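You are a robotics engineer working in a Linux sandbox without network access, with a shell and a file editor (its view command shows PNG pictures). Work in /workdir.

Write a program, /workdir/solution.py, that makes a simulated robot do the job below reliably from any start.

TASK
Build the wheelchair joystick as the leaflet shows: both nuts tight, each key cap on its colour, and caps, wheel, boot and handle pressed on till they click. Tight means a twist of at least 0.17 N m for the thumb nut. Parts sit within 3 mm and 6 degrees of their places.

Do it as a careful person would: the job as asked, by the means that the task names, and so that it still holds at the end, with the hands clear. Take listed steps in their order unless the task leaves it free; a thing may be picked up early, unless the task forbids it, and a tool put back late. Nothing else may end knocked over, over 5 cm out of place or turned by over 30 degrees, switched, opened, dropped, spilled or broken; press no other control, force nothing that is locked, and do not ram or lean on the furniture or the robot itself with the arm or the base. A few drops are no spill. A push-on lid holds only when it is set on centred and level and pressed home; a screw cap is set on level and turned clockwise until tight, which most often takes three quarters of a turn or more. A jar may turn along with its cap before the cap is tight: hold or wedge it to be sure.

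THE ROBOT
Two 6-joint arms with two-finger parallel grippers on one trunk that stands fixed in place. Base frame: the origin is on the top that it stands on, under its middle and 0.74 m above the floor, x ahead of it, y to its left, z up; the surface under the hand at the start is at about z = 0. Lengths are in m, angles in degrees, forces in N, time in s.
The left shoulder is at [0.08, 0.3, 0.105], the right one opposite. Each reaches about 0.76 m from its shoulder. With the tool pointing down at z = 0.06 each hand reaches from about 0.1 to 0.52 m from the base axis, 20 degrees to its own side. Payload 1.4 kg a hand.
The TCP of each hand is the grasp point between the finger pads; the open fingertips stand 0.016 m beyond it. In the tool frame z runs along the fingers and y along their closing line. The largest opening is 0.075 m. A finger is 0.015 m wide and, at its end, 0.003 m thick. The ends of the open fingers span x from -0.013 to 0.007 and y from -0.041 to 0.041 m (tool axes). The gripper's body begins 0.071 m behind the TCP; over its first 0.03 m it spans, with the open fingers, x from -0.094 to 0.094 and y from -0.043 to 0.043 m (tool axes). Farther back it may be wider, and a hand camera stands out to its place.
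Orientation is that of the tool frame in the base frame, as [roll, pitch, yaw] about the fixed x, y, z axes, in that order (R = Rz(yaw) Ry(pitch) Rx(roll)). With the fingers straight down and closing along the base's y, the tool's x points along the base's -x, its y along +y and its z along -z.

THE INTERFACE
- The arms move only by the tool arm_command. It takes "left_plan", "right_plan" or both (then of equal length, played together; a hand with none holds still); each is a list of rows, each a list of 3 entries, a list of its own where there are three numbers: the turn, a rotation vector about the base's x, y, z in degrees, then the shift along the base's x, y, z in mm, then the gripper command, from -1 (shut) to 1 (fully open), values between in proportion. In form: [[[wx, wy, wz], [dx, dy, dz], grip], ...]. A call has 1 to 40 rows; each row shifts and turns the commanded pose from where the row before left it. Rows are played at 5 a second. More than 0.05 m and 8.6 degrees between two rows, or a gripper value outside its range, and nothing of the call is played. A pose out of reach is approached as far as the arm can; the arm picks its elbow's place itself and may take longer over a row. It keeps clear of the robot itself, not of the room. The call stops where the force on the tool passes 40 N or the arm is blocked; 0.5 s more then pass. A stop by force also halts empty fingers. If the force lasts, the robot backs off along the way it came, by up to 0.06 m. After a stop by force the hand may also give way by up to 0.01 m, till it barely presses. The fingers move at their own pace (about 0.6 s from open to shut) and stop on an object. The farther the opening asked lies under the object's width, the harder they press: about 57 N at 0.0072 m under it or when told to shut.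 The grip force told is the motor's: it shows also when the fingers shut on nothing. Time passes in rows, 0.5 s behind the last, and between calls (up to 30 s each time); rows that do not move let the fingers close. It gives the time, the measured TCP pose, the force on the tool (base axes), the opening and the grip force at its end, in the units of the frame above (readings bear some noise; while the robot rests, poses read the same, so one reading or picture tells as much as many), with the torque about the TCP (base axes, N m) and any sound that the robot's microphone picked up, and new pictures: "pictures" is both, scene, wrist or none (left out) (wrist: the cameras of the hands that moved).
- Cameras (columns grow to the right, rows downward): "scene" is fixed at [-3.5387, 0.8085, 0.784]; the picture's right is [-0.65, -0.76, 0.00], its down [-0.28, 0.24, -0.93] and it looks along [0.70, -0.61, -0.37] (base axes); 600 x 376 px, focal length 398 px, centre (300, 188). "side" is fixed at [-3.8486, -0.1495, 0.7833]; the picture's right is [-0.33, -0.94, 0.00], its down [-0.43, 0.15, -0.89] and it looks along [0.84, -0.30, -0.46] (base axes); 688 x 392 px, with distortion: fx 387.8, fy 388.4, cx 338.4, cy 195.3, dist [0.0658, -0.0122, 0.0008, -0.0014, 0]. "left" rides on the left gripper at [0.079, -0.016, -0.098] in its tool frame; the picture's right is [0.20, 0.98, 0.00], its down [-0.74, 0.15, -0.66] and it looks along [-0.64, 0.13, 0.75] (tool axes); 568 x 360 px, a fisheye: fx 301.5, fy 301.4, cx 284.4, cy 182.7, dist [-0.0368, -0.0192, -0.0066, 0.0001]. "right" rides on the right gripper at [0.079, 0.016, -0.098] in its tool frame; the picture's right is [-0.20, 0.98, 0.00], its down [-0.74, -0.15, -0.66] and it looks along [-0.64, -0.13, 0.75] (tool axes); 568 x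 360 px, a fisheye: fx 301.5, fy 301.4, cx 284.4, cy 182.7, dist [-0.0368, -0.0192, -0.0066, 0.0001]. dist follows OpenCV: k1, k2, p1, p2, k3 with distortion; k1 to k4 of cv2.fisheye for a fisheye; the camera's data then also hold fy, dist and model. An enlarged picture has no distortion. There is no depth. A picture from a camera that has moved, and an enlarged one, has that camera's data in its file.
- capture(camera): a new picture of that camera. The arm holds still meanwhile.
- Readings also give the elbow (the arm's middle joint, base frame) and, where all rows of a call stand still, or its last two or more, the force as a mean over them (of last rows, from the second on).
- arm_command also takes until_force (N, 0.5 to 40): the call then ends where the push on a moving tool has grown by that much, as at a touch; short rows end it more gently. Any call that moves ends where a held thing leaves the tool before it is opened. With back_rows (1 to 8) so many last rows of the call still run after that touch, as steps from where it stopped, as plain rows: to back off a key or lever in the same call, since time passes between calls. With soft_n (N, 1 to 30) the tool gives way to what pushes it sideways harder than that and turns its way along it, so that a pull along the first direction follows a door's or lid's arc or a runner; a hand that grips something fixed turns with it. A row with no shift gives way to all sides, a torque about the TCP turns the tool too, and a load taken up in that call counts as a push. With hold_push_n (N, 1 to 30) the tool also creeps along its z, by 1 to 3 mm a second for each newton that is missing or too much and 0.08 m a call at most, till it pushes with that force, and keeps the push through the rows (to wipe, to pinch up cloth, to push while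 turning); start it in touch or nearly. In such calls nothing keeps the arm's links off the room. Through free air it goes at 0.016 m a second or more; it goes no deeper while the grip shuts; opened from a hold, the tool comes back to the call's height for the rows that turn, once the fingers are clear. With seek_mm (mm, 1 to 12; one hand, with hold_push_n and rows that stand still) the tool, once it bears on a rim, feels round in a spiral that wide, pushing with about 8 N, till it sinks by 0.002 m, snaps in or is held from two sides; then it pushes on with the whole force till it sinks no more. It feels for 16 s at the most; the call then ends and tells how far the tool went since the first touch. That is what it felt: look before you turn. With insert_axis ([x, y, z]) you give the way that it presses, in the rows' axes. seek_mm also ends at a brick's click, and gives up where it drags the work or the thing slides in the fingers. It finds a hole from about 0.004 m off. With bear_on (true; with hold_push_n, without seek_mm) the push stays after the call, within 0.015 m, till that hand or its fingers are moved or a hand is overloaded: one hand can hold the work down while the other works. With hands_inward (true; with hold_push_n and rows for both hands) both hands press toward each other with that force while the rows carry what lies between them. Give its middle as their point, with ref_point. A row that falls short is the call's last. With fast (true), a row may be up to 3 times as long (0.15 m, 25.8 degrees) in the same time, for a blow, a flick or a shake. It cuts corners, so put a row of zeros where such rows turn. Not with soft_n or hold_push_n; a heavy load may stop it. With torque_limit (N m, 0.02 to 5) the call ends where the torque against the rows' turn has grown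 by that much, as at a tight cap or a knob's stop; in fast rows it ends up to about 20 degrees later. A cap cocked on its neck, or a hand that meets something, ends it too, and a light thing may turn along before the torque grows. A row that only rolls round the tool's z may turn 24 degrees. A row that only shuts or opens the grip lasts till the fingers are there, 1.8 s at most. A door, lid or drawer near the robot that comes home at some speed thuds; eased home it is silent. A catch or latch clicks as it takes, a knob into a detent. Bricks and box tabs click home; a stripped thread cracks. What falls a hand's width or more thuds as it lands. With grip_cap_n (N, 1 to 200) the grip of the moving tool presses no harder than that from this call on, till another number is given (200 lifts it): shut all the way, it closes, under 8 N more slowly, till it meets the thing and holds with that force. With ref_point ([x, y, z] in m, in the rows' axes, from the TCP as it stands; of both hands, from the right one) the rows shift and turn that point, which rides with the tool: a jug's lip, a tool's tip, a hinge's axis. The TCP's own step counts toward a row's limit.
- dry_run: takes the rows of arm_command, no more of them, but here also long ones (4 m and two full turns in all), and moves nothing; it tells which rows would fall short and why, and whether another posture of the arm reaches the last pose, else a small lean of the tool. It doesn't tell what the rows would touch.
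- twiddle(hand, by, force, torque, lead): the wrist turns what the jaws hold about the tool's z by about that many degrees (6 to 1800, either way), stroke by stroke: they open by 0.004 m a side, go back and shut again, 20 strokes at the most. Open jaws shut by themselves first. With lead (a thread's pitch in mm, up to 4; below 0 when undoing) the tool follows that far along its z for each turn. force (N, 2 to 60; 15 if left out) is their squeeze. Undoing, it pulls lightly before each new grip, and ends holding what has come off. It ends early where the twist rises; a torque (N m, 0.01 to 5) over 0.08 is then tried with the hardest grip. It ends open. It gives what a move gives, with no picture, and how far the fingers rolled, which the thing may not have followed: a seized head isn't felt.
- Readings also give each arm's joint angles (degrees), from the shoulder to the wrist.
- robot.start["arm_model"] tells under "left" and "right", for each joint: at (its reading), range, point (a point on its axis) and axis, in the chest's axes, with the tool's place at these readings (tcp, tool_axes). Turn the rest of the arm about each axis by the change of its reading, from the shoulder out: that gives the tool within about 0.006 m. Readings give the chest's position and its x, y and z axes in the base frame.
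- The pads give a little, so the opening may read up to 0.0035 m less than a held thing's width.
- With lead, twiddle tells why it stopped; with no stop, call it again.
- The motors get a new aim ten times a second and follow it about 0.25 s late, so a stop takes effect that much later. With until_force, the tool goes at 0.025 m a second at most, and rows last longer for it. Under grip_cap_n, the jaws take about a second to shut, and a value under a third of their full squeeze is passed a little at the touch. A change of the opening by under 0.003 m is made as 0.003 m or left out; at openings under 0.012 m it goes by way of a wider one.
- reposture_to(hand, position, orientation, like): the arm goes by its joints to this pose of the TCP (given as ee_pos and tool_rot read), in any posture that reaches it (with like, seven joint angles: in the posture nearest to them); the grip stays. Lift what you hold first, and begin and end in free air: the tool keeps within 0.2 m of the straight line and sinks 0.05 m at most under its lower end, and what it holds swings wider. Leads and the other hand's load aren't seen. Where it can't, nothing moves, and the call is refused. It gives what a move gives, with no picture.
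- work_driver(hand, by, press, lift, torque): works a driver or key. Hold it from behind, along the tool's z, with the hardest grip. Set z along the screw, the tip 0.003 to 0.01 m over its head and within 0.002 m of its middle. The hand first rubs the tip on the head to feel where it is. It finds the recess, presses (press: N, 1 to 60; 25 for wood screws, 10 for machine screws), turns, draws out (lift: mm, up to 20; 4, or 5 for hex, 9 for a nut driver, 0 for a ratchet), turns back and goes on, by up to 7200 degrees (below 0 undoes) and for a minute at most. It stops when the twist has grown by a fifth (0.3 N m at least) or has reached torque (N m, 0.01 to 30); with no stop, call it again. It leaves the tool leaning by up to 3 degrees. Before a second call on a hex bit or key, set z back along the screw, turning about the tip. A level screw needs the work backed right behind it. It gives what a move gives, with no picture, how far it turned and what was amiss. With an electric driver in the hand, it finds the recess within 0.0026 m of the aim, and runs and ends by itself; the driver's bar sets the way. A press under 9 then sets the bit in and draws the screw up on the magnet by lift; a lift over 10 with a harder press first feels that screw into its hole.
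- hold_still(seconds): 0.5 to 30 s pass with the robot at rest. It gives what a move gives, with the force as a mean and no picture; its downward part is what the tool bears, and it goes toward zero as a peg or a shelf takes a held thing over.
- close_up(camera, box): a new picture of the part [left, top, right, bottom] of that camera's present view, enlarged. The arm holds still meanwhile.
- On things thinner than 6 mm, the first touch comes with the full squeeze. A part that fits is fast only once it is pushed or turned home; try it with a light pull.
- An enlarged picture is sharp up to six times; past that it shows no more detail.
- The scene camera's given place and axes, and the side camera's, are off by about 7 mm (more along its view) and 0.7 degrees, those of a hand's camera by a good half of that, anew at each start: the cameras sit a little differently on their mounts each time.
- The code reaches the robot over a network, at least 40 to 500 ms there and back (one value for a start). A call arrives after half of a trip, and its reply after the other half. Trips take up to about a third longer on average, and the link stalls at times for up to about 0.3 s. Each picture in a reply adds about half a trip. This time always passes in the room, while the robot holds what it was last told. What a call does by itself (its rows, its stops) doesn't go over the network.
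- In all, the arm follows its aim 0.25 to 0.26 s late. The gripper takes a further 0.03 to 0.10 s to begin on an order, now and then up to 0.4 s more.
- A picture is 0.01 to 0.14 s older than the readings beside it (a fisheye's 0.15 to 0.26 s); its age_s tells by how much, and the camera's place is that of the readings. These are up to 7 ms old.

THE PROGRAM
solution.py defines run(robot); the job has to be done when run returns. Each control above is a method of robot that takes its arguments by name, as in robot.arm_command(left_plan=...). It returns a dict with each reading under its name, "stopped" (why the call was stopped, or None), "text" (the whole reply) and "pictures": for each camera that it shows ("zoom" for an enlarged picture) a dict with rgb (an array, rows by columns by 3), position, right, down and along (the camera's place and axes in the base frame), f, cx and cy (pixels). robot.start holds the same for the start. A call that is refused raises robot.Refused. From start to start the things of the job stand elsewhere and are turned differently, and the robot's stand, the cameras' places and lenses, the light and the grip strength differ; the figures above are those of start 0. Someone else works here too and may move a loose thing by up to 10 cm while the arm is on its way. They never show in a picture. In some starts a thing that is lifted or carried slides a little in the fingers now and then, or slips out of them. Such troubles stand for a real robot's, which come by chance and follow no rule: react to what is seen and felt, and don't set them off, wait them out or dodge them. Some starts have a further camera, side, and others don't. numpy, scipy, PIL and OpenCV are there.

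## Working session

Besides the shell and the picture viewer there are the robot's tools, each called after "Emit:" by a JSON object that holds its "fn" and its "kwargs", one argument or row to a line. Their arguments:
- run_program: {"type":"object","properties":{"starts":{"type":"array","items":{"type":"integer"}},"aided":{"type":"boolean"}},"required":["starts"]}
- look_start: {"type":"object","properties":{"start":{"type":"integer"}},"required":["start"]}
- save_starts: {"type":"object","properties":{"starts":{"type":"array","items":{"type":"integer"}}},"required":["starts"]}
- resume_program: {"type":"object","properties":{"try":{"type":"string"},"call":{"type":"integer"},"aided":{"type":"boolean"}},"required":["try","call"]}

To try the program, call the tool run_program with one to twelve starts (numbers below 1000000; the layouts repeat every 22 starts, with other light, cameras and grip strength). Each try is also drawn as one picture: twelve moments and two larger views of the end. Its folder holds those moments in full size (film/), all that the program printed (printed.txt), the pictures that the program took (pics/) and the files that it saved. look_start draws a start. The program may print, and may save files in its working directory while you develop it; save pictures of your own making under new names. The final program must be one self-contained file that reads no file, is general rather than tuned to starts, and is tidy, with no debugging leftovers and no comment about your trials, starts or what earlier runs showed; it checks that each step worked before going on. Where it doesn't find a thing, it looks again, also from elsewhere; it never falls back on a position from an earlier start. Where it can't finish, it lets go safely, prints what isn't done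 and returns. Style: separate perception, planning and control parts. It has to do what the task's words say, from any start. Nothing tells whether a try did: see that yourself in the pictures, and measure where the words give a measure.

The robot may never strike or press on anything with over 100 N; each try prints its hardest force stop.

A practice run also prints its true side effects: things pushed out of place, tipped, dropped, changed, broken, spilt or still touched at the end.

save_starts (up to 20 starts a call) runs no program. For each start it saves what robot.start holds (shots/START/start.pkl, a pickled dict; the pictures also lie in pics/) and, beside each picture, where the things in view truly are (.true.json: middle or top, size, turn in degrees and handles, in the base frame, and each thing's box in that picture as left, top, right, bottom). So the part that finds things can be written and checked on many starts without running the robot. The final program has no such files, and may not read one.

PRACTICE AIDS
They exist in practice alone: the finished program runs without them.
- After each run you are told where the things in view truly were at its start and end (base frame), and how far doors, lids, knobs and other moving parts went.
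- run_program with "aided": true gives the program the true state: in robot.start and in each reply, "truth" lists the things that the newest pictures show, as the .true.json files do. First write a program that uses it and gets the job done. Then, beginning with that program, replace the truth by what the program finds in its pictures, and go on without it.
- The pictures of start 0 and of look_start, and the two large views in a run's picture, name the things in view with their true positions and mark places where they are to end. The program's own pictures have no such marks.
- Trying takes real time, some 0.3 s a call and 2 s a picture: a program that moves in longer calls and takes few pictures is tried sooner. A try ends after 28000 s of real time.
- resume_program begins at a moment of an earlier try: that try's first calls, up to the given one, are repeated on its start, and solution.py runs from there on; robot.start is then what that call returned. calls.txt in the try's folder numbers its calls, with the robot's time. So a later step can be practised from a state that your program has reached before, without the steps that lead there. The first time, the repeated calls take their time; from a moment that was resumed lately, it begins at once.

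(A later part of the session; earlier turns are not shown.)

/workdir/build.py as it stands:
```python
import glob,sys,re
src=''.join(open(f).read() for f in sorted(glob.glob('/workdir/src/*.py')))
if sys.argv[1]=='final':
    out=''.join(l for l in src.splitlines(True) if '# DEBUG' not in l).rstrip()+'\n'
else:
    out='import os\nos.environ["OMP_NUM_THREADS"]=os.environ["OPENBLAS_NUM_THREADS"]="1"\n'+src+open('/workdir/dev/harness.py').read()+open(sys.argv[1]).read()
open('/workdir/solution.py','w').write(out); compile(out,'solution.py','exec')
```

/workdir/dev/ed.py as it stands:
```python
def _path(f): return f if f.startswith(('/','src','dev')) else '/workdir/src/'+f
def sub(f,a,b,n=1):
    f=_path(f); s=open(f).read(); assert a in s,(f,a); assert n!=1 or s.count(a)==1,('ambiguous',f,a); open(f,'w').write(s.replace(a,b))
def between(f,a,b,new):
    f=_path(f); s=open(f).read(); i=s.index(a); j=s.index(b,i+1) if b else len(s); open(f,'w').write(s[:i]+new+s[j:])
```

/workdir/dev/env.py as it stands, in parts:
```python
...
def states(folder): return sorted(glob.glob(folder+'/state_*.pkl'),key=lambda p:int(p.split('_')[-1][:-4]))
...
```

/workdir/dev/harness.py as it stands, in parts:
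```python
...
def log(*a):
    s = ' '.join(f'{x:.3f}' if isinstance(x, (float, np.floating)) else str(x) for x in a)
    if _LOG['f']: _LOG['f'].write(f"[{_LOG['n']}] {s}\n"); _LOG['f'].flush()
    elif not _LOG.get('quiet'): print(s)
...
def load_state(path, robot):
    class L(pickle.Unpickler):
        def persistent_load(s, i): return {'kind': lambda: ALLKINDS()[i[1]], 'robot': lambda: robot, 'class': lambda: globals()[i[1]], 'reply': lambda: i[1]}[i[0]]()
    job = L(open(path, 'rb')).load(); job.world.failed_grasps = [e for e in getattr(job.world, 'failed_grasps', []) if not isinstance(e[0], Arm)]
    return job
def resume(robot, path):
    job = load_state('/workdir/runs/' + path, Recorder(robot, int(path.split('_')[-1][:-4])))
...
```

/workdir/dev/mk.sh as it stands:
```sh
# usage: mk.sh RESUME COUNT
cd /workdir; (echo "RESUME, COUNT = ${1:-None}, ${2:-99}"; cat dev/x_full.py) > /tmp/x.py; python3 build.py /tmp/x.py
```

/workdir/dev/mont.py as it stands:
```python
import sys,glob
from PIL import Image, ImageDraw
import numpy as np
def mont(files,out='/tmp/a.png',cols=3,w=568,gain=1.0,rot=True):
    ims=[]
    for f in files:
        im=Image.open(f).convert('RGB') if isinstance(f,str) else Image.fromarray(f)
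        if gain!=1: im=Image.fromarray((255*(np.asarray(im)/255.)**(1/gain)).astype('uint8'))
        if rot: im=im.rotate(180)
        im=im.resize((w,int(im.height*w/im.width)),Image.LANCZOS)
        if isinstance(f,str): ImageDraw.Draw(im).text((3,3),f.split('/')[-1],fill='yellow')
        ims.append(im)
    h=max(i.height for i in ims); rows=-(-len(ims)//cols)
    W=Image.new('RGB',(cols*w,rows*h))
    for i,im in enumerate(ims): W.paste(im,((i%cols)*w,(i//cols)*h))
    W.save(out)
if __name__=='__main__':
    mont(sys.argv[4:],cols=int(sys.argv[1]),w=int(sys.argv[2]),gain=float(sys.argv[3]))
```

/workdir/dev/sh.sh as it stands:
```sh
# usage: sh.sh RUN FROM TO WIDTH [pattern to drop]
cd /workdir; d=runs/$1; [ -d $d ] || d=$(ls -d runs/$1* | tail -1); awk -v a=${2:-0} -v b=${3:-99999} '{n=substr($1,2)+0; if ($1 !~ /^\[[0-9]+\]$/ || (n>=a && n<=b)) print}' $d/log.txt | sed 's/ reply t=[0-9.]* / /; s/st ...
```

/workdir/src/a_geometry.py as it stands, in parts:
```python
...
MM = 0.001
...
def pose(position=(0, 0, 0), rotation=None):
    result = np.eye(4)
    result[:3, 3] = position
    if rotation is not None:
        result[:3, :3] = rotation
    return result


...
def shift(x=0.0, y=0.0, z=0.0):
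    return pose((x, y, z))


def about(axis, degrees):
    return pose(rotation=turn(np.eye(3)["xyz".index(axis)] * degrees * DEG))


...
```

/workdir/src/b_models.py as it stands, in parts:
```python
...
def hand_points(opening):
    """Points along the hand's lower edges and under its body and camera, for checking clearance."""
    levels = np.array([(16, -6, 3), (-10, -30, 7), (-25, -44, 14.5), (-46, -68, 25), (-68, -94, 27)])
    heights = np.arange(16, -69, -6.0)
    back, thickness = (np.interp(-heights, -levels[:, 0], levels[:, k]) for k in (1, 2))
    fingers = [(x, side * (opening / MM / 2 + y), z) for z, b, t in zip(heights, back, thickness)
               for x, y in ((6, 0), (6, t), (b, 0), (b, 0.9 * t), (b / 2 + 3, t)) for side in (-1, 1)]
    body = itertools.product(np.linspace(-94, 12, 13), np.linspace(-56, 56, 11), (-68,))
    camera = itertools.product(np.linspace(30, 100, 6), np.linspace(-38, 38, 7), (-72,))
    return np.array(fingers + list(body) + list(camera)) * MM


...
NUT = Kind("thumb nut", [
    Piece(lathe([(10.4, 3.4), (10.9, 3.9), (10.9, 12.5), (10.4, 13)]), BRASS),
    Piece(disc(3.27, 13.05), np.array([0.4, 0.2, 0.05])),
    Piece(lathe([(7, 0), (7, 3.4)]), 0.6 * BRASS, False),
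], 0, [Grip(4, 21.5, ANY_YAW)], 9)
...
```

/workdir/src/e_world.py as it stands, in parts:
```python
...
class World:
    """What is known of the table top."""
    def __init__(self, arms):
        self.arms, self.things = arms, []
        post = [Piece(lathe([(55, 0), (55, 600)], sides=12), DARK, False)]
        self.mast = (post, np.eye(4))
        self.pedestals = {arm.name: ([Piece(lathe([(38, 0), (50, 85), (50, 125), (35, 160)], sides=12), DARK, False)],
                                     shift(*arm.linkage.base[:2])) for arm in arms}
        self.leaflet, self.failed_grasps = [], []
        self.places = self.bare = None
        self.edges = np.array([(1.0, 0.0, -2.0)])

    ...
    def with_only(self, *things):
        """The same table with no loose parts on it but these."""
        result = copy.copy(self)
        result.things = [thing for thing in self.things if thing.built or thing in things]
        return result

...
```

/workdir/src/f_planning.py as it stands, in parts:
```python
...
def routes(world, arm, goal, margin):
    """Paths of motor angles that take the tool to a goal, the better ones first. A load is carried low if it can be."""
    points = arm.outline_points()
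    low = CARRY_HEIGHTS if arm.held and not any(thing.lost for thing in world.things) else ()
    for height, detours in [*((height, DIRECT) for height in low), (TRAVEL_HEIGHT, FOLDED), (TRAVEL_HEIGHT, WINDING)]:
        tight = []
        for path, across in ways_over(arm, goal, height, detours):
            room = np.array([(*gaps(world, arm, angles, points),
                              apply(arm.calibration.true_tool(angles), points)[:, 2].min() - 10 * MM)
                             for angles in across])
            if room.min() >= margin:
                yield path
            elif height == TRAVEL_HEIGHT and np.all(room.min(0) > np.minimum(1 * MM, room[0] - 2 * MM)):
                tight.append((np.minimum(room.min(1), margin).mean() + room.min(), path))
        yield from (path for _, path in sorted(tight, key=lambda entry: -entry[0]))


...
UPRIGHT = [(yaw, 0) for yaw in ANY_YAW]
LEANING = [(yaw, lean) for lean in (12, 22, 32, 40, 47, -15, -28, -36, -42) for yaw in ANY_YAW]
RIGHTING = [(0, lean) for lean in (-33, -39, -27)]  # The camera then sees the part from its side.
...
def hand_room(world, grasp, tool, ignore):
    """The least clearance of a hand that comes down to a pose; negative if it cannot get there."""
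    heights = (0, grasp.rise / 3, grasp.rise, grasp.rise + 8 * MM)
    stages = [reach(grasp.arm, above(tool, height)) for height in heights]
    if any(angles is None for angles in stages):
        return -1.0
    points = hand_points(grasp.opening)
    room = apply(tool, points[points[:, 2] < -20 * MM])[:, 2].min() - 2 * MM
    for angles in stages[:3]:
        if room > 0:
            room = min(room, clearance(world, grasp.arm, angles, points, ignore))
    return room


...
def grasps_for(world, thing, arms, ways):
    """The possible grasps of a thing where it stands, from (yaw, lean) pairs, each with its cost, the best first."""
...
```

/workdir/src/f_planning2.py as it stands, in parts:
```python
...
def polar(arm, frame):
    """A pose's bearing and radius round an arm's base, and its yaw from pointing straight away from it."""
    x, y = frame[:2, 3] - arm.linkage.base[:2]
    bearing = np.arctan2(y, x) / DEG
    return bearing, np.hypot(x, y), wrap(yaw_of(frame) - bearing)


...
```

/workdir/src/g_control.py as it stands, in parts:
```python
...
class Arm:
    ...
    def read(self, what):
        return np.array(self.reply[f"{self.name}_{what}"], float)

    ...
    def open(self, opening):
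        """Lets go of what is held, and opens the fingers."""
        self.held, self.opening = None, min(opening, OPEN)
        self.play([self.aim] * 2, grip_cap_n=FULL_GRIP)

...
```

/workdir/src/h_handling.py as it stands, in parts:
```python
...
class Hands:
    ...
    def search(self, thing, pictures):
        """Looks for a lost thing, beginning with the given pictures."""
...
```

Emit:
{"fn": "resume_program", "kwargs": {
  "try": "037_start49",
  "call": 305,
  "aided": true
}}

```text
start 49: the program ran to its end; ended at 645 s after 11 calls; force stops 0; side effects: none; picture: runs/038_start49/film.png
truly, at the start (base frame, m): joystick case middle [0.272, -0.135, 0.028], turned 76.0 degrees; stick unit middle [0.048, -0.077, 0.043], turned -112.0 degrees; circuit board middle [0.091, -0.155, 0.01], turned 145.0 degrees; joystick cover middle [0.191, -0.047, 0.01], turned -138.0 degrees; key cap middle [0.297, -0.296, 0.006], turned 6.0 degrees; key cap middle [0.472, -0.195, 0.006], turned 82.0 degrees; key cap middle [0.401, -0.24, 0.006], turned -93.0 degrees; speed wheel middle [0.244, -0.339, 0.008], turned -26.0 degrees; rubber boot middle [0.267, -0.396, 0.013], turned -151.0 degrees; stick handle middle [0.442, -0.332, 0.014], turned 103.0 degrees; calculator middle [0.24, 0.382, 0.01], turned -53.0 degrees; joystick leaflet middle [0.461, 0.051, 0.133], turned -58.0 degrees
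truly, at the end (base frame, m): joystick case middle [0.291, -0.148, 0.028], turned 34.0 degrees; stick unit middle [0.315, -0.131, 0.047], turned 124.0 degrees; circuit board middle [0.264, -0.165, 0.018], turned 34.0 degrees; joystick cover middle [0.29, -0.148, 0.044], turned 34.0 degrees; thumb nut middle [0.55, -0.428, 0.007], turned -50.0 degrees; thumb nut middle [0.145, -0.31, 0.007], turned 177.0 degrees; key cap middle [0.297, -0.296, 0.006], turned 6.0 degrees; key cap middle [0.472, -0.195, 0.006], turned 82.0 degrees; key cap middle [0.401, -0.24, 0.006], turned -93.0 degrees; speed wheel middle [0.244, -0.339, 0.008], turned -26.0 degrees; rubber boot middle [0.267, -0.396, 0.013], turned -151.0 degrees; stick handle middle [0.442, -0.332, 0.014], turned 103.0 degrees; calculator middle [0.24, 0.382, 0.01], turned -53.0 degrees; joystick leaflet middle [0.461, 0.051, 0.133], turned -58.0 degrees
-20 345 -36.5 right hand would fall short: row 12, 13, 14, 15 (row 12: the arm would meet the robot's body; short by 0.01 m and 0.0 degrees; no clear posture reaches the last pose from here; it does with the tool turned by [-13.0, 5.0, 5.0] degrees about the base axes)
-24 345 -28.3 right hand would fall short: row 13, 14, 15 (row 13: the arm would meet the robot's body; short by 0.008 m and 0.0 degrees; no clear posture reaches the last pose from here; it does with the tool turned by [-13.0, 5.0, 6.0] degrees about the base axes)
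-28 345 -19.8 right hand would fall short: row 15, 16 (row 15: the arm would meet the robot's body; short by 0.008 m and 0.0 degrees; no clear posture reaches the last pose from here; it does with the tool turned by [-13.0, 4.0, 7.0] degrees about the base axes)
-30 345 -15.2 right hand would fall short: row 16 (row 16: the arm would meet the robot's body; short by 0.008 m and 0.0 degrees; no clear posture reaches the last pose from here; it does with the tool turned by [-12.0, 4.0, 7.0] degrees about the base axes)
-32 345 -10.7 right hand would fall short: row 17 (row 17: the arm would meet the robot's body; short by 0.006 m and 0.0 degrees; no clear posture reaches the last pose from here; it does with the tool turned by [-12.0, 4.0, 8.0] degrees about the base axes)
-34 345 -6.2 every row is in reach
-36 345 -1.7 every row is in reach
-38 345 2.8 every row is in reach
-40 345 7.2 every row is in reach
```

```bash
cd /workdir && grep -B12 "SETBACK something keeps" runs/03[3-7]_*/log.txt | grep TAKE | awk '{$1=$1};1' | cut -c1-130; cat > /tmp/t12.py <<'E'
exec(open('/workdir/dev/env.py').read())
import re
# force seen on the open hand while descending, per take
for f in sorted(glob.glob('/workdir/runs/03[4-7]_*/log.txt')):
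    L=open(f).read().splitlines()
    for i,l in enumerate(L):
        if ' TAKE ' in l:
            worst=0
            for m in L[i+1:i+30]:
                if 'in hand' in m or 'SETBACK' in m: break
                r=re.search(r'reply.*z=([\d.]+).*F=\[([^\]]*)\] Tz=\[([^\]]*)\].*gf=([\d.]+)',m)
                if r and float(r[4])<2:
                    F=np.array(r[2].split(),float)
                    if np.linalg.norm(F)>worst: worst=np.linalg.norm(F); keep=(r[1],r[2],r[3])
            if worst>5.5: print(f.split('/')[3],' '.join(l.split()),keep)
E
python3 /tmp/t12.py
```

```text
runs/034_start5/log.txt-[505] TAKE thumb nut [ 133.9 -315.46 -0.16] right 345 -42 43.500
runs/034_start5/log.txt-[534] TAKE thumb nut [ 134.35 -316.02 0.02] right 345 -42 43.500
runs/035_start19/log.txt-[141] TAKE circuit board [300.18 -85.17 -0.4 ] right 0 0 40.000
runs/035_start19/log.txt-[161] TAKE circuit board [300.1 -84.4 -0.46] right 0 0 40.000
runs/035_start19/log.txt-[181] TAKE circuit board [299.51 -83.94 -0.54] right 0 0 40.000
runs/037_start49/log.txt-[345] TAKE thumb nut [ 133.25 -315.24 -0.2 ] right 0 -42 43.500
runs/037_start49/log.txt-[372] TAKE thumb nut [ 133.35 -316.18 0.05] right 330 -42 43.500
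runs/037_start49/log.txt-[402] TAKE thumb nut [ 133.2 -316.28 0.05] right 0 -42 33.500
runs/037_start49/log.txt-[429] TAKE thumb nut [ 133.13 -315.93 0.05] right 330 -42 33.500
runs/037_start49/log.txt-[455] TAKE thumb nut [ 133.32 -316.13 0.07] right 330 -42 33.500
runs/037_start49/log.txt-[504] TAKE thumb nut [ 133.33 -316.14 0.06] right 345 -42 43.500
runs/037_start49/log.txt-[530] TAKE thumb nut [ 133.25 -315.58 0.03] right 345 -42 33.500
runs/037_start49/log.txt-[556] TAKE thumb nut [ 133.41 -316.23 0.08] right 0 -42 33.500
runs/037_start49/log.txt-[582] TAKE thumb nut [ 133.34 -315.84 0.05] right 345 -42 33.500
034_start0 [435] TAKE thumb nut [ 131.74 -343.58 -0.1 ] right 345 -42 43.500 ('21.8', ' 4.7 -1.3 11.8', '-0.16 -1.28 -0.07')
034_start10 [406] TAKE thumb nut [ 634.78 -318.56 -0.17] right 0 32 43.500 ('23.1', '-8.2  0.8 -1. ', '-0.01 -0.02  0.04')
034_start11 [569] TAKE green cap [ 452.48 -491.24 -0.03] right 315 0 36.000 ('38.8', '-6.9  4.  -1.6', '-0.03  0.01 -0.05')
034_start18 [632] TAKE green cap [377.95 -74.61 -0.26] right 30 0 36.000 ('35.1', '-4.5 -4.1 -0.4', ' 0.04 -0.02 -0.02')
034_start2 [890] TAKE red cap [ 532.16 -371.02 -0.04] right 270 0 36.000 ('21.3', '-12.2   2.7  -4.8', '-0.16 -0.93  0.07')
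034_start5 [505] TAKE thumb nut [ 133.9 -315.46 -0.16] right 345 -42 43.500 ('23.2', ' 5.9 -1.7 11.3', '-0.28 -1.2   0.  ')
034_start5 [534] TAKE thumb nut [ 134.35 -316.02 0.02] right 345 -42 43.500 ('23.2', ' 4.2 -1.7 11.9', '-0.51 -1.41 -0.03')
034_start5 [562] TAKE thumb nut [ 134.13 -315.86 -0.01] right 345 -42 43.500 ('22.8', ' 5.6 -2.  13.2', '-0.49 -1.43 -0.06')
035_start19 [141] TAKE circuit board [300.18 -85.17 -0.4 ] right 0 0 40.000 ('38.2', ' 1.1 -3.1 15.7', '1.02 0.65 0.04')
035_start19 [161] TAKE circuit board [300.1 -84.4 -0.46] right 0 0 40.000 ('38.5', ' 1.8 -3.  16.9', '1.19 0.71 0.06')
035_start19 [181] TAKE circuit board [299.51 -83.94 -0.54] right 0 0 40.000 ('38.2', '-0.3 -3.  16.2', '1.01 0.59 0.11')
035_start6 [199] TAKE stick unit [340.45 -44.26 0.56] right 270 0 32.000 ('116.0', '5.3 2.7 1.4', '0.02 0.05 0.06')
036_start22 [423] TAKE thumb nut [ 130.7 -343.27 -0.12] right 345 -42 43.500 ('22.0', ' 4.5  0.9 11.9', '-0.49 -1.32  0.28')
036_start27 [337] TAKE thumb nut [ 133.36 -315.44 -0.34] right 0 -42 43.500 ('23.0', ' 1.8 -0.3 11.5', '-0.57 -1.14  0.02')
036_start34 [125] TAKE case [126.64 148.27 -0.17] right 0 22 75.000 ('73.5', '-1.2 -4.5 -3.5', ' 0.04 -0.01  0.03')
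036_start37 [715] TAKE red cap [380.82 -52.59 -0.02] right 30 0 36.000 ('19.2', '4.4 3.8 0.2', ' 0.    0.   -0.03')
037_start44 [425] TAKE thumb nut [ 131.31 -342.51 -0.08] right 345 -42 43.500 ('22.7', ' 5.1 -0.7  8.8', '-0.13 -1.1  -0.01')
037_start49 [345] TAKE thumb nut [ 133.25 -315.24 -0.2 ] right 0 -42 43.500 ('24.2', ' 4.2 -1.6  9.9', ' 0.06 -1.2  -0.13')
037_start49 [372] TAKE thumb nut [ 133.35 -316.18 0.05] right 330 -42 43.500 ('23.9', ' 3.4 -0.5 10.3', '-0.7  -0.95  0.25')
037_start49 [402] TAKE thumb nut [ 133.2 -316.28 0.05] right 0 -42 33.500 ('23.7', ' 5.  -1.1  8.1', '-0.02 -0.95  0.03')
037_start49 [429] TAKE thumb nut [ 133.13 -315.93 0.05] right 330 -42 33.500 ('24.1', ' 1.2 -2.9  5.2', '-0.23 -0.61 -0.18')
037_start49 [455] TAKE thumb nut [ 133.32 -316.13 0.07] right 330 -42 33.500 ('24.8', ' 0.8 -3.3  6. ', '-0.18 -0.56 -0.34')
037_start49 [504] TAKE thumb nut [ 133.33 -316.14 0.06] right 345 -42 43.500 ('24.3', ' 1.2 -1.   5.4', ' 0.   -0.58 -0.13')
037_start49 [530] TAKE thumb nut [ 133.25 -315.58 0.03] right 345 -42 33.500 ('24.6', ' 1.9 -0.7  5.5', '-0.06 -0.63 -0.12')
037_start49 [556] TAKE thumb nut [ 133.41 -316.23 0.08] right 0 -42 33.500 ('25.1', ' 4.  -0.5  5.2', ' 0.15 -0.75 -0.21')
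037_start49 [582] TAKE thumb nut [ 133.34 -315.84 0.05] right 345 -42 33.500 ('24.9', ' 3.1 -3.   5.4', '-0.08 -0.7  -0.25')
```

```bash
cd /workdir && cat > /tmp/e.py <<'E'
exec(open('/workdir/dev/ed.py').read())
sub('b_models.py','''    camera = itertools.product(np.linspace(30, 100, 6), np.linspace(-38, 38, 7), (-72,))
    return np.array(fingers + list(body) + list(camera)) * MM''','''    heel = itertools.product((-94, -81), np.linspace(-44, 44, 9), (-50,))
    camera = itertools.product(np.linspace(30, 100, 6), np.linspace(-38, 38, 7), (-72,))
    return np.array([*fingers, *body, *heel, *camera]) * MM''')
sub('e_world.py','[(38, 0), (50, 85), (50, 125), (35, 160)]','[(38, 0), (44, 85), (44, 125), (28, 160)]')
sub('f_planning.py','[:, 2].min() - 2 * MM\n    for angles in stages','[:, 2].min()\n    for angles in stages')
sub('f_planning.py','(12, 22, 32, 40, 47, -15, -28, -36, -42)','(12, 22, 32, 40, 47, -15, -27, -33, -37, -42)')
E
python3 /tmp/e.py; sh dev/mk.sh; cat dev/env.py dev/simall.sh; cat > /tmp/t11.py <<'E'
exec(open('/workdir/dev/sim.py').read().split("if __name__")[0])
for d in ['037_start49','037_start44','036_start27']:
    job=load_state(states('/workdir/runs/'+d)[0],None); w=job.world
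    fresh=World(job.arms); w.pedestals=fresh.pedestals
    nut=min([t for t in w.things if t.kind is NUT],key=lambda t:polar(job.right,t.pose)[1]); arm=job.right
    e=w.with_only(nut)
    for dr in (0,-4,-7):
      old=nut.pose.copy()
      out=[]
      for y in (0,4,8,12):
        nut.pose=shift(dr*MM)@old@about('z',y)
        G=grasps_for(e,nut,[arm],LEANING)
        out.append([(round(c,1),g.lean) for c,g in G[:3]])
      nut.pose=old
      print(d,dr,[[(float(a),b) for a,b in o] for o in out])
E
python3 /tmp/t11.py
```

```text
import os
os.environ['OMP_NUM_THREADS']=os.environ['OPENBLAS_NUM_THREADS']='1'
import glob,pickle,sys,time,json
for _f in sorted(glob.glob('/workdir/src/*.py')): exec(compile(open(_f).read(),_f,'exec'))
exec(open('/workdir/dev/harness.py').read())
exec(open('/workdir/dev/mont.py').read().split('if __name__')[0]); exec(open('/workdir/dev/plot.py').read())
np.set_printoptions(precision=2,suppress=True,linewidth=200)
def toolpose(r,h): return pose(r[h+'_ee_pos'],Rotation.from_euler('xyz',r[h+'_tool_rot'],degrees=True).as_matrix())
def rectify(pic,frame,xr,yr,ppm=6,grid=10,gain=1.8):
    xs=np.arange(xr[0],xr[1],1/ppm); ys=np.arange(yr[1],yr[0],-1/ppm); X,Y=np.meshgrid(xs,ys)
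    uv=pic.pixels(apply(frame,np.c_[X.ravel(),Y.ravel(),0*X.ravel()]*MM)).reshape(*X.shape,2).astype('float32')
    im=cv2.remap(pic.rgb,uv,None,cv2.INTER_CUBIC); im=(255*(im/255.)**(1/gain)).astype('uint8'); o=im.copy()
    for x in np.arange(np.ceil(xr[0]/grid)*grid,xr[1],grid):
        u=int(round((x-xr[0])*ppm)); cv2.line(o,(u,0),(u,9999),(0,255,255),1); cv2.putText(im,f'{x:.0f}',(u+1,10),0,0.33,(255,255,0))
    for y in np.arange(np.ceil(yr[0]/grid)*grid,yr[1],grid):
        u=int(round((yr[1]-y)*ppm)); cv2.line(o,(0,u),(9999,u),(0,255,255),1); cv2.putText(im,f'{y:.0f}',(0,u-1),0,0.33,(255,255,0))
    return cv2.addWeighted(im,0.75,o,0.25,0)
def states(folder): return sorted(glob.glob(folder+'/state_*.pkl'),key=lambda p:int(p.split('_')[-1][:-4]))
def state_before(folder,n): return load_state([p for p in states(folder) if int(p.split('_')[-1][:-4])<=n][-1],None)
def pics_at(folder,ns,job=None):
    """pictures of the given calls, placed with the run's calibration"""
    out={}; first=int(open(folder+'/log.txt').readline().split(']')[0][1:]); first=0 if first<5 else first
    for n,(name,k,r) in enumerate(calls(folder),first):
        if n in ns:
            job=job or state_before(folder,max(ns)); arm=getattr(job,k['camera']); p=Picture(list(r['pictures'].values())[0])
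            arm.reply=dict(last); arm.reply.update(r)
            p.calibration,p.opening,p.told_tool=arm.calibration,arm.width,arm.told; arm.calibration.place(p); weigh_light(p); p.truth=r.get('truth'); out[n]=p
        if name in('arm_command','start'): last={a:b for a,b in r.items() if a!='pictures'}
        if n>=max(ns): break
    return out
def looks(folder,pattern):
    import re
    return [int(m[1]) for l in open(folder+'/log.txt') for m in [re.match(r'\[(\d+)\]\s+'+pattern,l)] if m]

def survey_pics(folder):
    f=states(folder)[0]; job=load_state(f,None); n=int(f.split('_')[-1][:-4])
    ns=[i for i,(name,k,r) in zip(range(n+1),calls(folder)) if name=='capture']
    return job,list(pics_at(folder,ns,job).values())
SURVEYS={int(d.split('start')[1]):d for d in sorted(glob.glob('/workdir/runs/03[02]_*'))}
def survey_state(s):
    job=load_state(states(SURVEYS[s])[0],None); w=job.world
    if s==17: c=w.part(CASE); c.pose=c.pose@about('z',180)
    for t in w.things:
        if t.lost and s==5: t.pose=shift(*(w.part(BOOT).pose[:3,3]+turn((0,0,-1.09*DEG))@np.array([0.244-0.267,-0.339+0.396,0]))); t.lost=False
    return job
def draw_world(w,px=380,title=''):
    im=np.full((int(0.82*px),int(1.5*px),3),90,'uint8')
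    P=lambda p:np.int32(np.c_[(0.65-np.atleast_2d(p)[:,1])*px,(0.76-np.atleast_2d(p)[:,0])*px])
    q=P(w.places[w.bare]); q=q[(q[:,0]>=0)&(q[:,0]<im.shape[1])&(q[:,1]>=0)&(q[:,1]<im.shape[0])]; im[q[:,1],q[:,0]]=235
    for pcs,f in w.fixtures:
        for pc in pcs: cv2.polylines(im,[cv2.convexHull(P(apply(f,pc.points)))],True,(255,0,255))
    for a in w.arms:
        for r in (0.165,0.43): cv2.circle(im,tuple(P(a.linkage.base)[0]),int(r*px),(170,170,255))
    for t in w.things:
        for pc in t.kind.pieces: cv2.fillConvexPoly(im,cv2.convexHull(P(apply(t.pose,pc.points))),tuple(float(v) for v in np.clip(pc.colour*170,0,255)))
    cv2.putText(im,title,(3,18),0,0.7,(255,0,0),2)
    return im
def sheet(ims,cols=3,out='/tmp/a.png'):
    ims=ims+[ims[0]*0]*(-len(ims)%cols)
    cv2.imwrite(out,np.vstack([np.hstack(ims[i:i+cols]) for i in range(0,len(ims),cols)])[...,::-1])
cd /workdir; (timeout 570 python3 dev/sim.py 0 1 2 3 4 5 6 7 8 9 > /tmp/s1.txt 2>&1 & timeout 570 python3 dev/sim.py 10 11 12 13 14 15 16 17 18 19 > /tmp/s2.txt 2>&1; wait); cat /tmp/s1.txt /tmp/s2.txt
037_start49 0 [[(3.2, -37), (3.2, -37), (3.9, -37)], [(3.2, -37), (3.2, -37), (3.3, -37)], [(3.2, -37), (3.2, -37), (3.2, -37)], [(3.2, -37), (3.2, -37), (3.9, -37)]]
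037_start49 -4 [[(3.5, -37), (4.2, -37)], [(3.3, -37), (4.0, -37)], [(3.2, -37), (3.9, -37)], []]
037_start49 -7 [[], [], [], []]
037_start44 0 [[(2.6, -33), (3.0, -33), (3.1, -37)], [(2.5, -33), (2.7, -33), (3.1, -37)], [(2.6, -33), (2.8, -33), (3.1, -37)], [(2.8, -33), (3.1, -37), (3.1, -37)]]
037_start44 -4 [[(3.1, -37), (3.1, -37), (3.1, -37)], [(3.1, -37), (3.1, -37), (3.1, -37)], [(3.1, -37), (3.1, -37), (3.1, -37)], [(3.1, -37), (3.1, -37), (3.1, -37)]]
037_start44 -7 [[(3.1, -37), (3.1, -37), (3.1, -37)], [(3.1, -37), (3.1, -37), (3.1, -37)], [(3.1, -37), (3.1, -37), (3.1, -37)], [(3.1, -37), (3.1, -37), (3.1, -37)]]
036_start27 0 [[(3.2, -37), (3.2, -37), (3.9, -37)], [(3.2, -37), (3.2, -37), (3.9, -37)], [(3.2, -37), (3.2, -37), (3.2, -37)], [(3.2, -37), (3.2, -37), (3.2, -37)]]
036_start27 -4 [[], [(3.3, -37), (4.0, -37)], [(3.2, -37), (3.9, -37)], [(3.2, -37), (3.9, -37)]]
036_start27 -7 [[], [], [], []]
```

```bash
cd /workdir && python3 - <<'E'
exec(open('/workdir/dev/ed.py').read())
sub('dev/harness.py',"if not isinstance(e[0], Arm)]\n","if not isinstance(e[0], Arm)]\n    job.world.pedestals = World(job.arms).pedestals\n")
E
sh dev/mk.sh "'037_start49/state_305.pkl'" 2; (sh dev/simall.sh > /tmp/simall.txt 2>&1 &)
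```

```text
(no output)
```

Emit:
{"fn": "resume_program", "kwargs": {
  "try": "037_start49",
  "call": 305,
  "aided": true
}}

```text
start 49: the program ran to its end; ended at 1601 s after 379 calls; force stops 0; side effects: none; picture: runs/039_start49/film.png
truly, at the start (base frame, m): joystick case middle [0.272, -0.135, 0.028], turned 76.0 degrees; stick unit middle [0.048, -0.077, 0.043], turned -112.0 degrees; circuit board middle [0.091, -0.155, 0.01], turned 145.0 degrees; joystick cover middle [0.191, -0.047, 0.01], turned -138.0 degrees; key cap middle [0.297, -0.296, 0.006], turned 6.0 degrees; key cap middle [0.472, -0.195, 0.006], turned 82.0 degrees; key cap middle [0.401, -0.24, 0.006], turned -93.0 degrees; speed wheel middle [0.244, -0.339, 0.008], turned -26.0 degrees; rubber boot middle [0.267, -0.396, 0.013], turned -151.0 degrees; stick handle middle [0.442, -0.332, 0.014], turned 103.0 degrees; calculator middle [0.24, 0.382, 0.01], turned -53.0 degrees; joystick leaflet middle [0.461, 0.051, 0.133], turned -58.0 degrees
truly, at the end (base frame, m): joystick case middle [0.28, -0.147, 0.028], turned 31.0 degrees; stick unit middle [0.305, -0.132, 0.047], turned 121.0 degrees; joystick cover middle [0.281, -0.147, 0.043], turned 31.0 degrees; thumb nut middle [0.346, -0.108, 0.05], turned -143.0 degrees; thumb nut middle [0.214, -0.187, 0.05], turned -85.0 degrees; key cap middle [0.297, -0.296, 0.006], turned 6.0 degrees; key cap middle [0.472, -0.195, 0.006], turned 82.0 degrees; key cap middle [0.401, -0.24, 0.006], turned -93.0 degrees; speed wheel middle [0.253, -0.055, 0.008], turned 29.0 degrees; rubber boot middle [0.267, -0.396, 0.013], turned -151.0 degrees; stick handle middle [0.276, -0.514, 0.014], turned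 132.0 degrees; calculator middle [0.24, 0.382, 0.01], turned -53.0 degrees; joystick leaflet middle [0.461, 0.051, 0.133], turned -58.0 degrees
Setback with the thumb nut: the thumb nut slipped out of the fingers.
Setback with the thumb nut: the thumb nut is not where it was.
calls 684 clock 1600.9 cpu 99
```

```bash
cd /workdir && grep -E "FOUND|TAKE|PUT|STEP|SETBACK|TRUTH (thumb|joystick case)" runs/039_start49/log.txt | cut -c1-140 | head -90; cat /tmp/simall.txt
```

```text
[305] STEP thumb nut
[306] TAKE lying handle [ 429.18 -342.43   -0.23] right 0 0 54.000
[315] PUT lying handle [ 260.74 -522.94    0.  ] -48.000
[324] TAKE speed wheel [ 230.68 -345.44   -0.27] right 15 0 43.500
[333] PUT speed wheel [244.7 -63.6   0. ] 52.000
[345] TAKE thumb nut [ 133.25 -315.24   -0.2 ] right 345 -37 43.500
[352]       TRUTH thumb nut [ 145. -309.    7.] yaw 178.000 tilt 0 moved [0. 1. 0.]
[354]       TRUTH thumb nut [ 154. -311.   32.] yaw 178.000 tilt 0 moved [ 9. -2. 25.]
[354] PUT thumb nut [ 348.38 -382.69    0.  ] 74.000
[356]       TRUTH thumb nut [ 362. -370.    7.] yaw -103.000 tilt 0 moved [208. -59. -25.]
[356] SETBACK the thumb nut slipped out of the fingers
[376] FOUND thumb nut [ 347.87 -380.38   -0.46] -7.843
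[376] FOUND thumb nut [ 534.33 -440.63   -0.03] -3.211
[376] STEP thumb nut
[377] TAKE thumb nut [ 347.87 -380.38   -0.46] right 0 0 43.500
[379]       TRUTH thumb nut [ 423. -389.    7.] yaw -103.000 tilt 0 moved [ 61. -19.   0.]
[380] SETBACK the thumb nut is not where it was
[399] FOUND thumb nut [ 409.16 -399.76   -0.38] 10.599
[399] STEP thumb nut
[400] TAKE thumb nut [ 409.16 -399.76   -0.38] right 330 0 43.500
[409]       TRUTH thumb nut [ 424. -387.    7.] yaw -106.000 tilt 0 moved [1. 2. 0.]
[412]       TRUTH thumb nut [ 425. -388.   28.] yaw -106.000 tilt 0 moved [ 1. -1. 21.]
[414]       TRUTH thumb nut [ 214. -172.   71.] yaw -55.000 tilt 0 moved [-211.  216.   43.]
[418]       TRUTH thumb nut [ 226. -188.   70.] yaw -55.000 tilt 0 moved [ 12. -16.  -1.]
[419]       TRUTH thumb nut [ 226. -191.   68.] yaw -55.000 tilt 0 moved [ 0. -3. -2.]
[420]       TRUTH thumb nut [ 226. -190.   66.] yaw -55.000 tilt 0 moved [ 0.  1. -2.]
[422]       TRUTH thumb nut [ 227. -190.   66.] yaw -55.000 tilt 0 moved [1. 0. 0.]
[423]       TRUTH thumb nut [ 227. -191.   64.] yaw -55.000 tilt 0 moved [ 0. -1. -2.]
[425]       TRUTH joystick case [ 290. -148.   28.] yaw 34.000 tilt 0 moved [-1.  0.  0.]
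[425]       TRUTH thumb nut [ 226. -192.   57.] yaw -55.000 tilt 0 moved [-1. -1. -7.]
[426]       TRUTH thumb nut [ 226. -192.   56.] yaw -55.000 tilt 0 moved [ 0.  0. -1.]
[427]       TRUTH thumb nut [ 226. -192.   57.] yaw -55.000 tilt 0 moved [0. 0. 1.]
[428]       TRUTH thumb nut [ 226. -192.   56.] yaw -55.000 tilt 0 moved [ 0.  0. -1.]
[429]       TRUTH thumb nut [ 226. -192.   56.] yaw -155.000 tilt 0 moved [0. 0. 0.]
[437]       TRUTH thumb nut [ 226. -191.   56.] yaw 10.000 tilt 0 moved [0. 1. 0.]
[444]       TRUTH thumb nut [ 226. -192.   56.] yaw 10.000 tilt 0 moved [ 0. -1.  0.]
[446]       TRUTH thumb nut [ 226. -191.   55.] yaw 171.000 tilt 0 moved [ 0.  1. -1.]
[453]       TRUTH thumb nut [ 226. -192.   55.] yaw 171.000 tilt 0 moved [ 0. -1.  0.]
[453]       TRUTH joystick case [ 289. -149.   28.] yaw 34.000 tilt 0 moved [-1. -1.  0.]
[455]       TRUTH joystick case [ 289. -148.   28.] yaw 34.000 tilt 0 moved [0. 1. 0.]
[455]       TRUTH thumb nut [ 226. -192.   54.] yaw -24.000 tilt 0 moved [ 0.  0. -1.]
[456]       TRUTH thumb nut [ 226. -192.   55.] yaw -25.000 tilt 0 moved [0. 0. 1.]
[463]       TRUTH thumb nut [ 226. -191.   54.] yaw -25.000 tilt 0 moved [ 0.  1. -1.]
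[464]       TRUTH thumb nut [ 226. -191.   54.] yaw 137.000 tilt 0 moved [0. 0. 0.]
[464]       TRUTH joystick case [ 290. -148.   28.] yaw 34.000 tilt 0 moved [1. 0. 0.]
[474]       TRUTH thumb nut [ 226. -191.   53.] yaw -58.000 tilt 0 moved [ 0.  0. -1.]
[480]       TRUTH thumb nut [ 225. -191.   53.] yaw -59.000 tilt 0 moved [-1.  0.  0.]
[480]       TRUTH joystick case [ 289. -149.   28.] yaw 34.000 tilt 0 moved [-1. -1.  0.]
[482]       TRUTH thumb nut [ 225. -191.   53.] yaw 103.000 tilt 0 moved [0. 0. 0.]
[482]       TRUTH joystick case [ 289. -148.   28.] yaw 34.000 tilt 0 moved [0. 1. 0.]
[483]       TRUTH thumb nut [ 226. -191.   53.] yaw 102.000 tilt 0 moved [1. 0. 0.]
[488]       TRUTH joystick case [ 289. -149.   28.] yaw 34.000 tilt 0 moved [ 0. -1.  0.]
[488]       TRUTH thumb nut [ 225. -192.   53.] yaw 102.000 tilt 0 moved [-1. -1.  0.]
[490]       TRUTH thumb nut [ 225. -191.   52.] yaw -92.000 tilt 0 moved [ 0.  1. -1.]
[497]       TRUTH thumb nut [ 225. -192.   52.] yaw -93.000 tilt 0 moved [ 0. -1.  0.]
[499]       TRUTH thumb nut [ 225. -192.   52.] yaw 69.000 tilt 0 moved [0. 0. 0.]
[508]       TRUTH thumb nut [ 225. -192.   51.] yaw -125.000 tilt 0 moved [ 0.  0. -1.]
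[517]       TRUTH thumb nut [ 225. -192.   51.] yaw 39.000 tilt 0 moved [0. 0. 0.]
[526]       TRUTH thumb nut [ 224. -193.   51.] yaw -65.000 tilt 0 moved [-1. -1.  0.]
[526]       TRUTH joystick case [ 287. -149.   28.] yaw 35.000 tilt 0 moved [-2.  0.  0.]
[527]       TRUTH joystick case [ 287. -148.   28.] yaw 34.000 tilt 0 moved [0. 1. 0.]
[527]       TRUTH thumb nut [ 223. -191.   51.] yaw -66.000 tilt 0 moved [-1.  2.  0.]
[528]       TRUTH thumb nut [ 223. -190.   50.] yaw -66.000 tilt 0 moved [ 0.  1. -1.]
[532]       TRUTH thumb nut [ 222. -190.   51.] yaw -66.000 tilt 0 moved [-1.  0.  1.]
[532]       TRUTH joystick case [ 286. -147.   28.] yaw 33.000 tilt 0 moved [-1.  1.  0.]
[533]       TRUTH thumb nut [ 222. -190.   50.] yaw -66.000 tilt 0 moved [ 0.  0. -1.]
[533]       TRUTH joystick case [ 286. -147.   27.] yaw 33.000 tilt 0 moved [ 0.  0. -1.]
[534]       TRUTH thumb nut [ 222. -190.   50.] yaw -68.000 tilt 0 moved [0. 0. 0.]
[535]       TRUTH thumb nut [ 222. -190.   50.] yaw -70.000 tilt 0 moved [0. 0. 0.]
[536]       TRUTH thumb nut [ 222. -190.   50.] yaw -73.000 tilt 0 moved [0. 0. 0.]
[537]       TRUTH thumb nut [ 222. -190.   50.] yaw -77.000 tilt 0 moved [0. 0. 0.]
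[537]       TRUTH joystick case [ 287. -147.   27.] yaw 33.000 tilt 0 moved [1. 0. 0.]
[538]       TRUTH thumb nut [ 222. -190.   50.] yaw -80.000 tilt 0 moved [0. 0. 0.]
[539]       TRUTH thumb nut [ 222. -189.   50.] yaw -83.000 tilt 0 moved [0. 1. 0.]
[540]       TRUTH joystick case [ 287. -147.   28.] yaw 33.000 tilt 0 moved [0. 0. 1.]
[543] STEP thumb nut
[544] TAKE thumb nut [ 534.33 -440.63   -0.03] right 105 0 43.500
[553]       TRUTH thumb nut [ 550. -428.   37.] yaw -51.000 tilt 1 moved [ 0.  0. 30.]
[555]       TRUTH thumb nut [340. -85.  67.] yaw -117.000 tilt 0 moved [-210.  343.   30.]
[559]       TRUTH thumb nut [ 350. -102.   68.] yaw -117.000 tilt 0 moved [ 10. -17.   1.]
[560]       TRUTH thumb nut [ 351. -104.   70.] yaw -118.000 tilt 0 moved [ 1. -2.  2.]
[561]       TRUTH thumb nut [ 350. -106.   67.] yaw -118.000 tilt 0 moved [-1. -2. -3.]
[562]       TRUTH thumb nut [ 351. -106.   67.] yaw -118.000 tilt 0 moved [1. 0. 0.]
[564]       TRUTH thumb nut [ 352. -105.   65.] yaw -118.000 tilt 0 moved [ 1.  1. -2.]
[565]       TRUTH thumb nut [ 351. -105.   64.] yaw -118.000 tilt 0 moved [-1.  0. -1.]
[566]       TRUTH thumb nut [ 222. -189.   51.] yaw -83.000 tilt 0 moved [0. 0. 1.]
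[566]       TRUTH thumb nut [ 351. -105.   57.] yaw -118.000 tilt 0 moved [ 0.  0. -7.]
[567]       TRUTH thumb nut [ 222. -189.   50.] yaw -83.000 tilt 0 moved [ 0.  0. -1.]
[567]       TRUTH thumb nut [ 351. -105.   56.] yaw -118.000 tilt 0 moved [ 0.  0. -1.]
[570]       TRUTH thumb nut [ 351. -105.   56.] yaw 142.000 tilt 0 moved [0. 0. 0.]
0 ok 52s bench(-51,0.29,0) case:r0>(-51,0.29) nut:r-37!3.1>(16,0.30) handle:r0~>(16,0.30) handle:r-33>(16,0.30)
1 ok 55s bench(-45,0.28,0) case:r0>(-45,0.28) board:l40>(76,0.30) cover:l0>(76,0.32) handle:l0~>(48,0.30) handle:r-33>(48,0.30)
2 ok 51s bench(-51,0.30,10) case:r0>(-51,0.30) board:r-15>(-12,0.32) unit:l0>(80,0.36) handle:r0~>(0,0.30) handle:r-27>(0,0.30)
3 ok 32s bench(-33,0.30,0) case:r0>(-33,0.30) cover:l0>(72,0.30) handle:r0>(-68,0.30) handle:r-33>(-68,0.30)
4 ok 22s bench(33,0.27,10) case:r0>(33,0.27) handle:r-33>(-60,0.30)
5 ok 112s bench(33,0.27,0) case:r0>(33,0.27) board:r0>(-16,0.30) unit:r47>(-16,0.30) cover:l0>(72,0.30) handle:r0>(-48,0.30) wheel:r0>(52,0.30) nut:r-37!3.2>(-16,0.30) nut:r12>(-16,0.30) handle:r0>(-48,0.30) handle:r-27>(-48,0.30)
6 ok 25s bench(-48,0.31,10) case:r0>(-48,0.31) board:r0>(52,0.28) handle:r-33~>(20,0.30)
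7 ok 28s bench(-42,0.30,10) case:r0>(-42,0.30) boot:r32>(-12,0.30) handle:r-33>(4,0.30)
8 ok 34s bench(-15,0.30,0) case:r0>(-15,0.30) board:r0>(36,0.30) cover:l0>(44,0.30) handle:r0>(-56,0.30) handle:r-33>(-56,0.30)
9 ok 30s bench(-45,0.30,0) case:r0>(-45,0.30) board:r0>(28,0.30) nut:r12>(0,0.30) handle:r0~>(-12,0.30) handle:r-33>(-12,0.30)
10 ok 52s bench(-21,0.29,0) case:r0>(-21,0.29) board:r40>(32,0.28) nut:r32>(28,0.30) handle:r0>(8,0.30) handle:r-33>(8,0.30)
11 ok 70s bench(-54,0.29,0) case:r0>(-54,0.29) board:r-15>(72,0.32) handle:r0>(16,0.30) handle:r-27>(16,0.30)
12 ok 72s bench(-3,0.29,0) case:r22>(-3,0.29) board:l0>(52,0.32) unit:l-27>(76,0.32) cover:l0>(48,0.36) nut:l0>(64,0.30) yellow:l0>(56,0.30) boot:l0>(56,0.30) handle:r-27>(32,0.30)
13 ok 28s bench(-27,0.29,0) case:r0>(-27,0.29) cover:l0>(64,0.34) handle:r-33>(28,0.30)
14 ok 31s bench(-30,0.28,10) case:r0>(-30,0.28) board:l0>(56,0.30) unit:l0>(60,0.30) cover:l0>(60,0.32) handle:r0>(-4,0.30) handle:r-27>(-4,0.30)
15 ok 51s bench(-27,0.29,10) case:r0>(-27,0.29) board:l0>(60,0.32) cover:l0>(72,0.34) green:l0>(68,0.30) wheel:r-27>(76,0.30) boot:l0>(60,0.30) handle:r0>(16,0.30) handle:r-27>(16,0.30)
16 ok 21s bench(-18,0.30,-10) case:r0>(-18,0.30) board:l0>(72,0.34) handle:r-27~>(44,0.30)
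17 ok 37s bench(-27,0.30,-20) case:r0>(-27,0.30) board:r0>(-56,0.30) yellow:r40>(-4,0.30) handle:r0>(-52,0.30) handle:r-33>(-52,0.30)
18 ok 33s bench(-12,0.29,0) case:r47!4.0>(-12,0.29) board:l0>(68,0.32) unit:l0>(68,0.30) cover:l0>(64,0.32) handle:r-33~>(76,0.30)
19 ok 24s bench(-18,0.29,0) case:r0>(-18,0.29) board:r0>(-40,0.30) nut:r32>(4,0.30) handle:r-33>(-40,0.30)
```

```bash
cd /workdir && sh dev/sh.sh 039_start49 345 358 250 "candidate|dry"; grep -h -B4 "slipped out" runs/03[4-7]*/log.txt | grep -E "SETBACK|TRUTH" | cut -c1-140
```

```text
[345] TAKE thumb nut [133.25 -315.24 -0.2 ] right 345 -37 43.500
[347] right z=48.0 lag=[-0.22 -0.15 0.32 -0.86 0.78 2.75] F=[0.5 -0.2 0. ] Tz=[-0.02 0.05 0.01] w=43 gf=0.1 
[348] look thumb nut [-0.02 0.02 -0.27 -0.27 -0.91 0.24] 0.906 0.807 67.881 z 0.040
[349] right z=37.1 lag=[-0.3 -0.15 0.26 -0.4 1.73 2.34] F=[-0.5 1. 0.5] Tz=[0.03 0.04 0.03] w=43 gf=0.0 
[350] right z=28.3 lag=[-0.2 0.07 -0.16 -0.79 1.72 3.18] F=[1. -0.6 -1.2] Tz=[0. 0.06 0.03] w=43 gf=0.0 
[351] right z=19.1 lag=[-0.14 0.19 -0.28 -0.34 1.44 1.8 ] F=[-0.6 -0.1 0.4] Tz=[0.01 -0.01 0.01] w=43 gf=0.1 
[351] miss [-0.41 0.23 1.34] 0.469
[352] TRUTH thumb nut [145. -309. 7.] yaw 178.000 tilt 0 moved [0. 1. 0.]
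[352] right z=19.0 lag=[-0.14 0.19 -0.08 -0.34 1.84 1.7 ] F=[-0.3 0.4 -0.3] Tz=[0.01 -0.02 0.05] w=20 gf=54.8 
[353] in hand thumb nut firm [0.01 0.01 0. 0.28 0.68 0.21] 0.826 slid [0.01 0.01 0. 0.28 0.68 0.21] 0.826
[354] TRUTH thumb nut [154. -311. 32.] yaw 178.000 tilt 0 moved [9. -2. 25.]
[354] right z=44.4 lag=[-0.22 -0.04 -0.08 -0.55 2.84 -0.87] F=[-0.2 0.6 -1.7] Tz=[0. -0.01 0. ] w=20 gf=55.3 
[354] PUT thumb nut [348.38 -382.69 0. ] 74.000
[356] TRUTH thumb nut [362. -370. 7.] yaw -103.000 tilt 0 moved [208. -59. -25.]
[356] right z=52.9 lag=[0.24 -0.17 -0.93 -0.21 2.55 8.91] F=[0.4 -0.1 0.2] Tz=[-0.02 0.02 0.01] w=0 gf=42.1 stop=stopped in row 25 (right hand): the held thing left the tool; the commanded pose is now the measured one {'stopped in row 25 (right hand)
[356] SETBACK the thumb nut slipped out of the fingers
[357] right z=52.8 lag=[0. 0. 0. -0.1 -0.2 -0.1] F=[-0.2 0.5 0. ] Tz=[0. 0. -0.01] w=10 gf=0.2 
[358] right z=111.6 lag=[-0.4 -0.23 0.21 0.93 -0.78 -1.24] F=[0.7 0.2 1. ] Tz=[-0.03 0.01 0. ] w=10 gf=0.1 
[800]       TRUTH stick handle [ 423. -383.   14.] yaw 179.000 tilt 80 moved [ 71. -23. -26.]
[800] SETBACK the handle slipped out of the fingers
[756]       TRUTH rubber boot [ 363. -162.   13.] yaw 16.000 tilt 0 moved [1. 0. 0.]
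[756] SETBACK the rubber boot slipped out of the fingers
[243]       TRUTH joystick cover [ 249. -129.   10.] yaw 106.000 tilt 0 moved [4. 1. 0.]
[243] SETBACK the cover slipped out of the fingers
[160]       TRUTH circuit board [267. -41.  10.] yaw 54.000 tilt 0 moved [  1.   1. -29.]
[160] SETBACK the circuit board slipped out of the fingers
[285]       TRUTH joystick cover [311. -34.  10.] yaw 10.000 tilt 0 moved [ -1. -12. -25.]
[285] SETBACK the cover slipped out of the fingers
[749]       TRUTH stick handle [ 235. -628.   14.] yaw -93.000 tilt 79 moved [  5. -80. -25.]
[749] SETBACK the handle slipped out of the fingers
```

```bash
cd /workdir && sh dev/mk.sh && grep -h -o "'heard': [^}]*" runs/03[5-7]*/log.txt | sed 's/[0-9.]\+//g' | sort | uniq -c | sort -rn | head
```

```text
    192 'heard': 'snap'
      6 'heard': 'snap', 'stops so far': 
```

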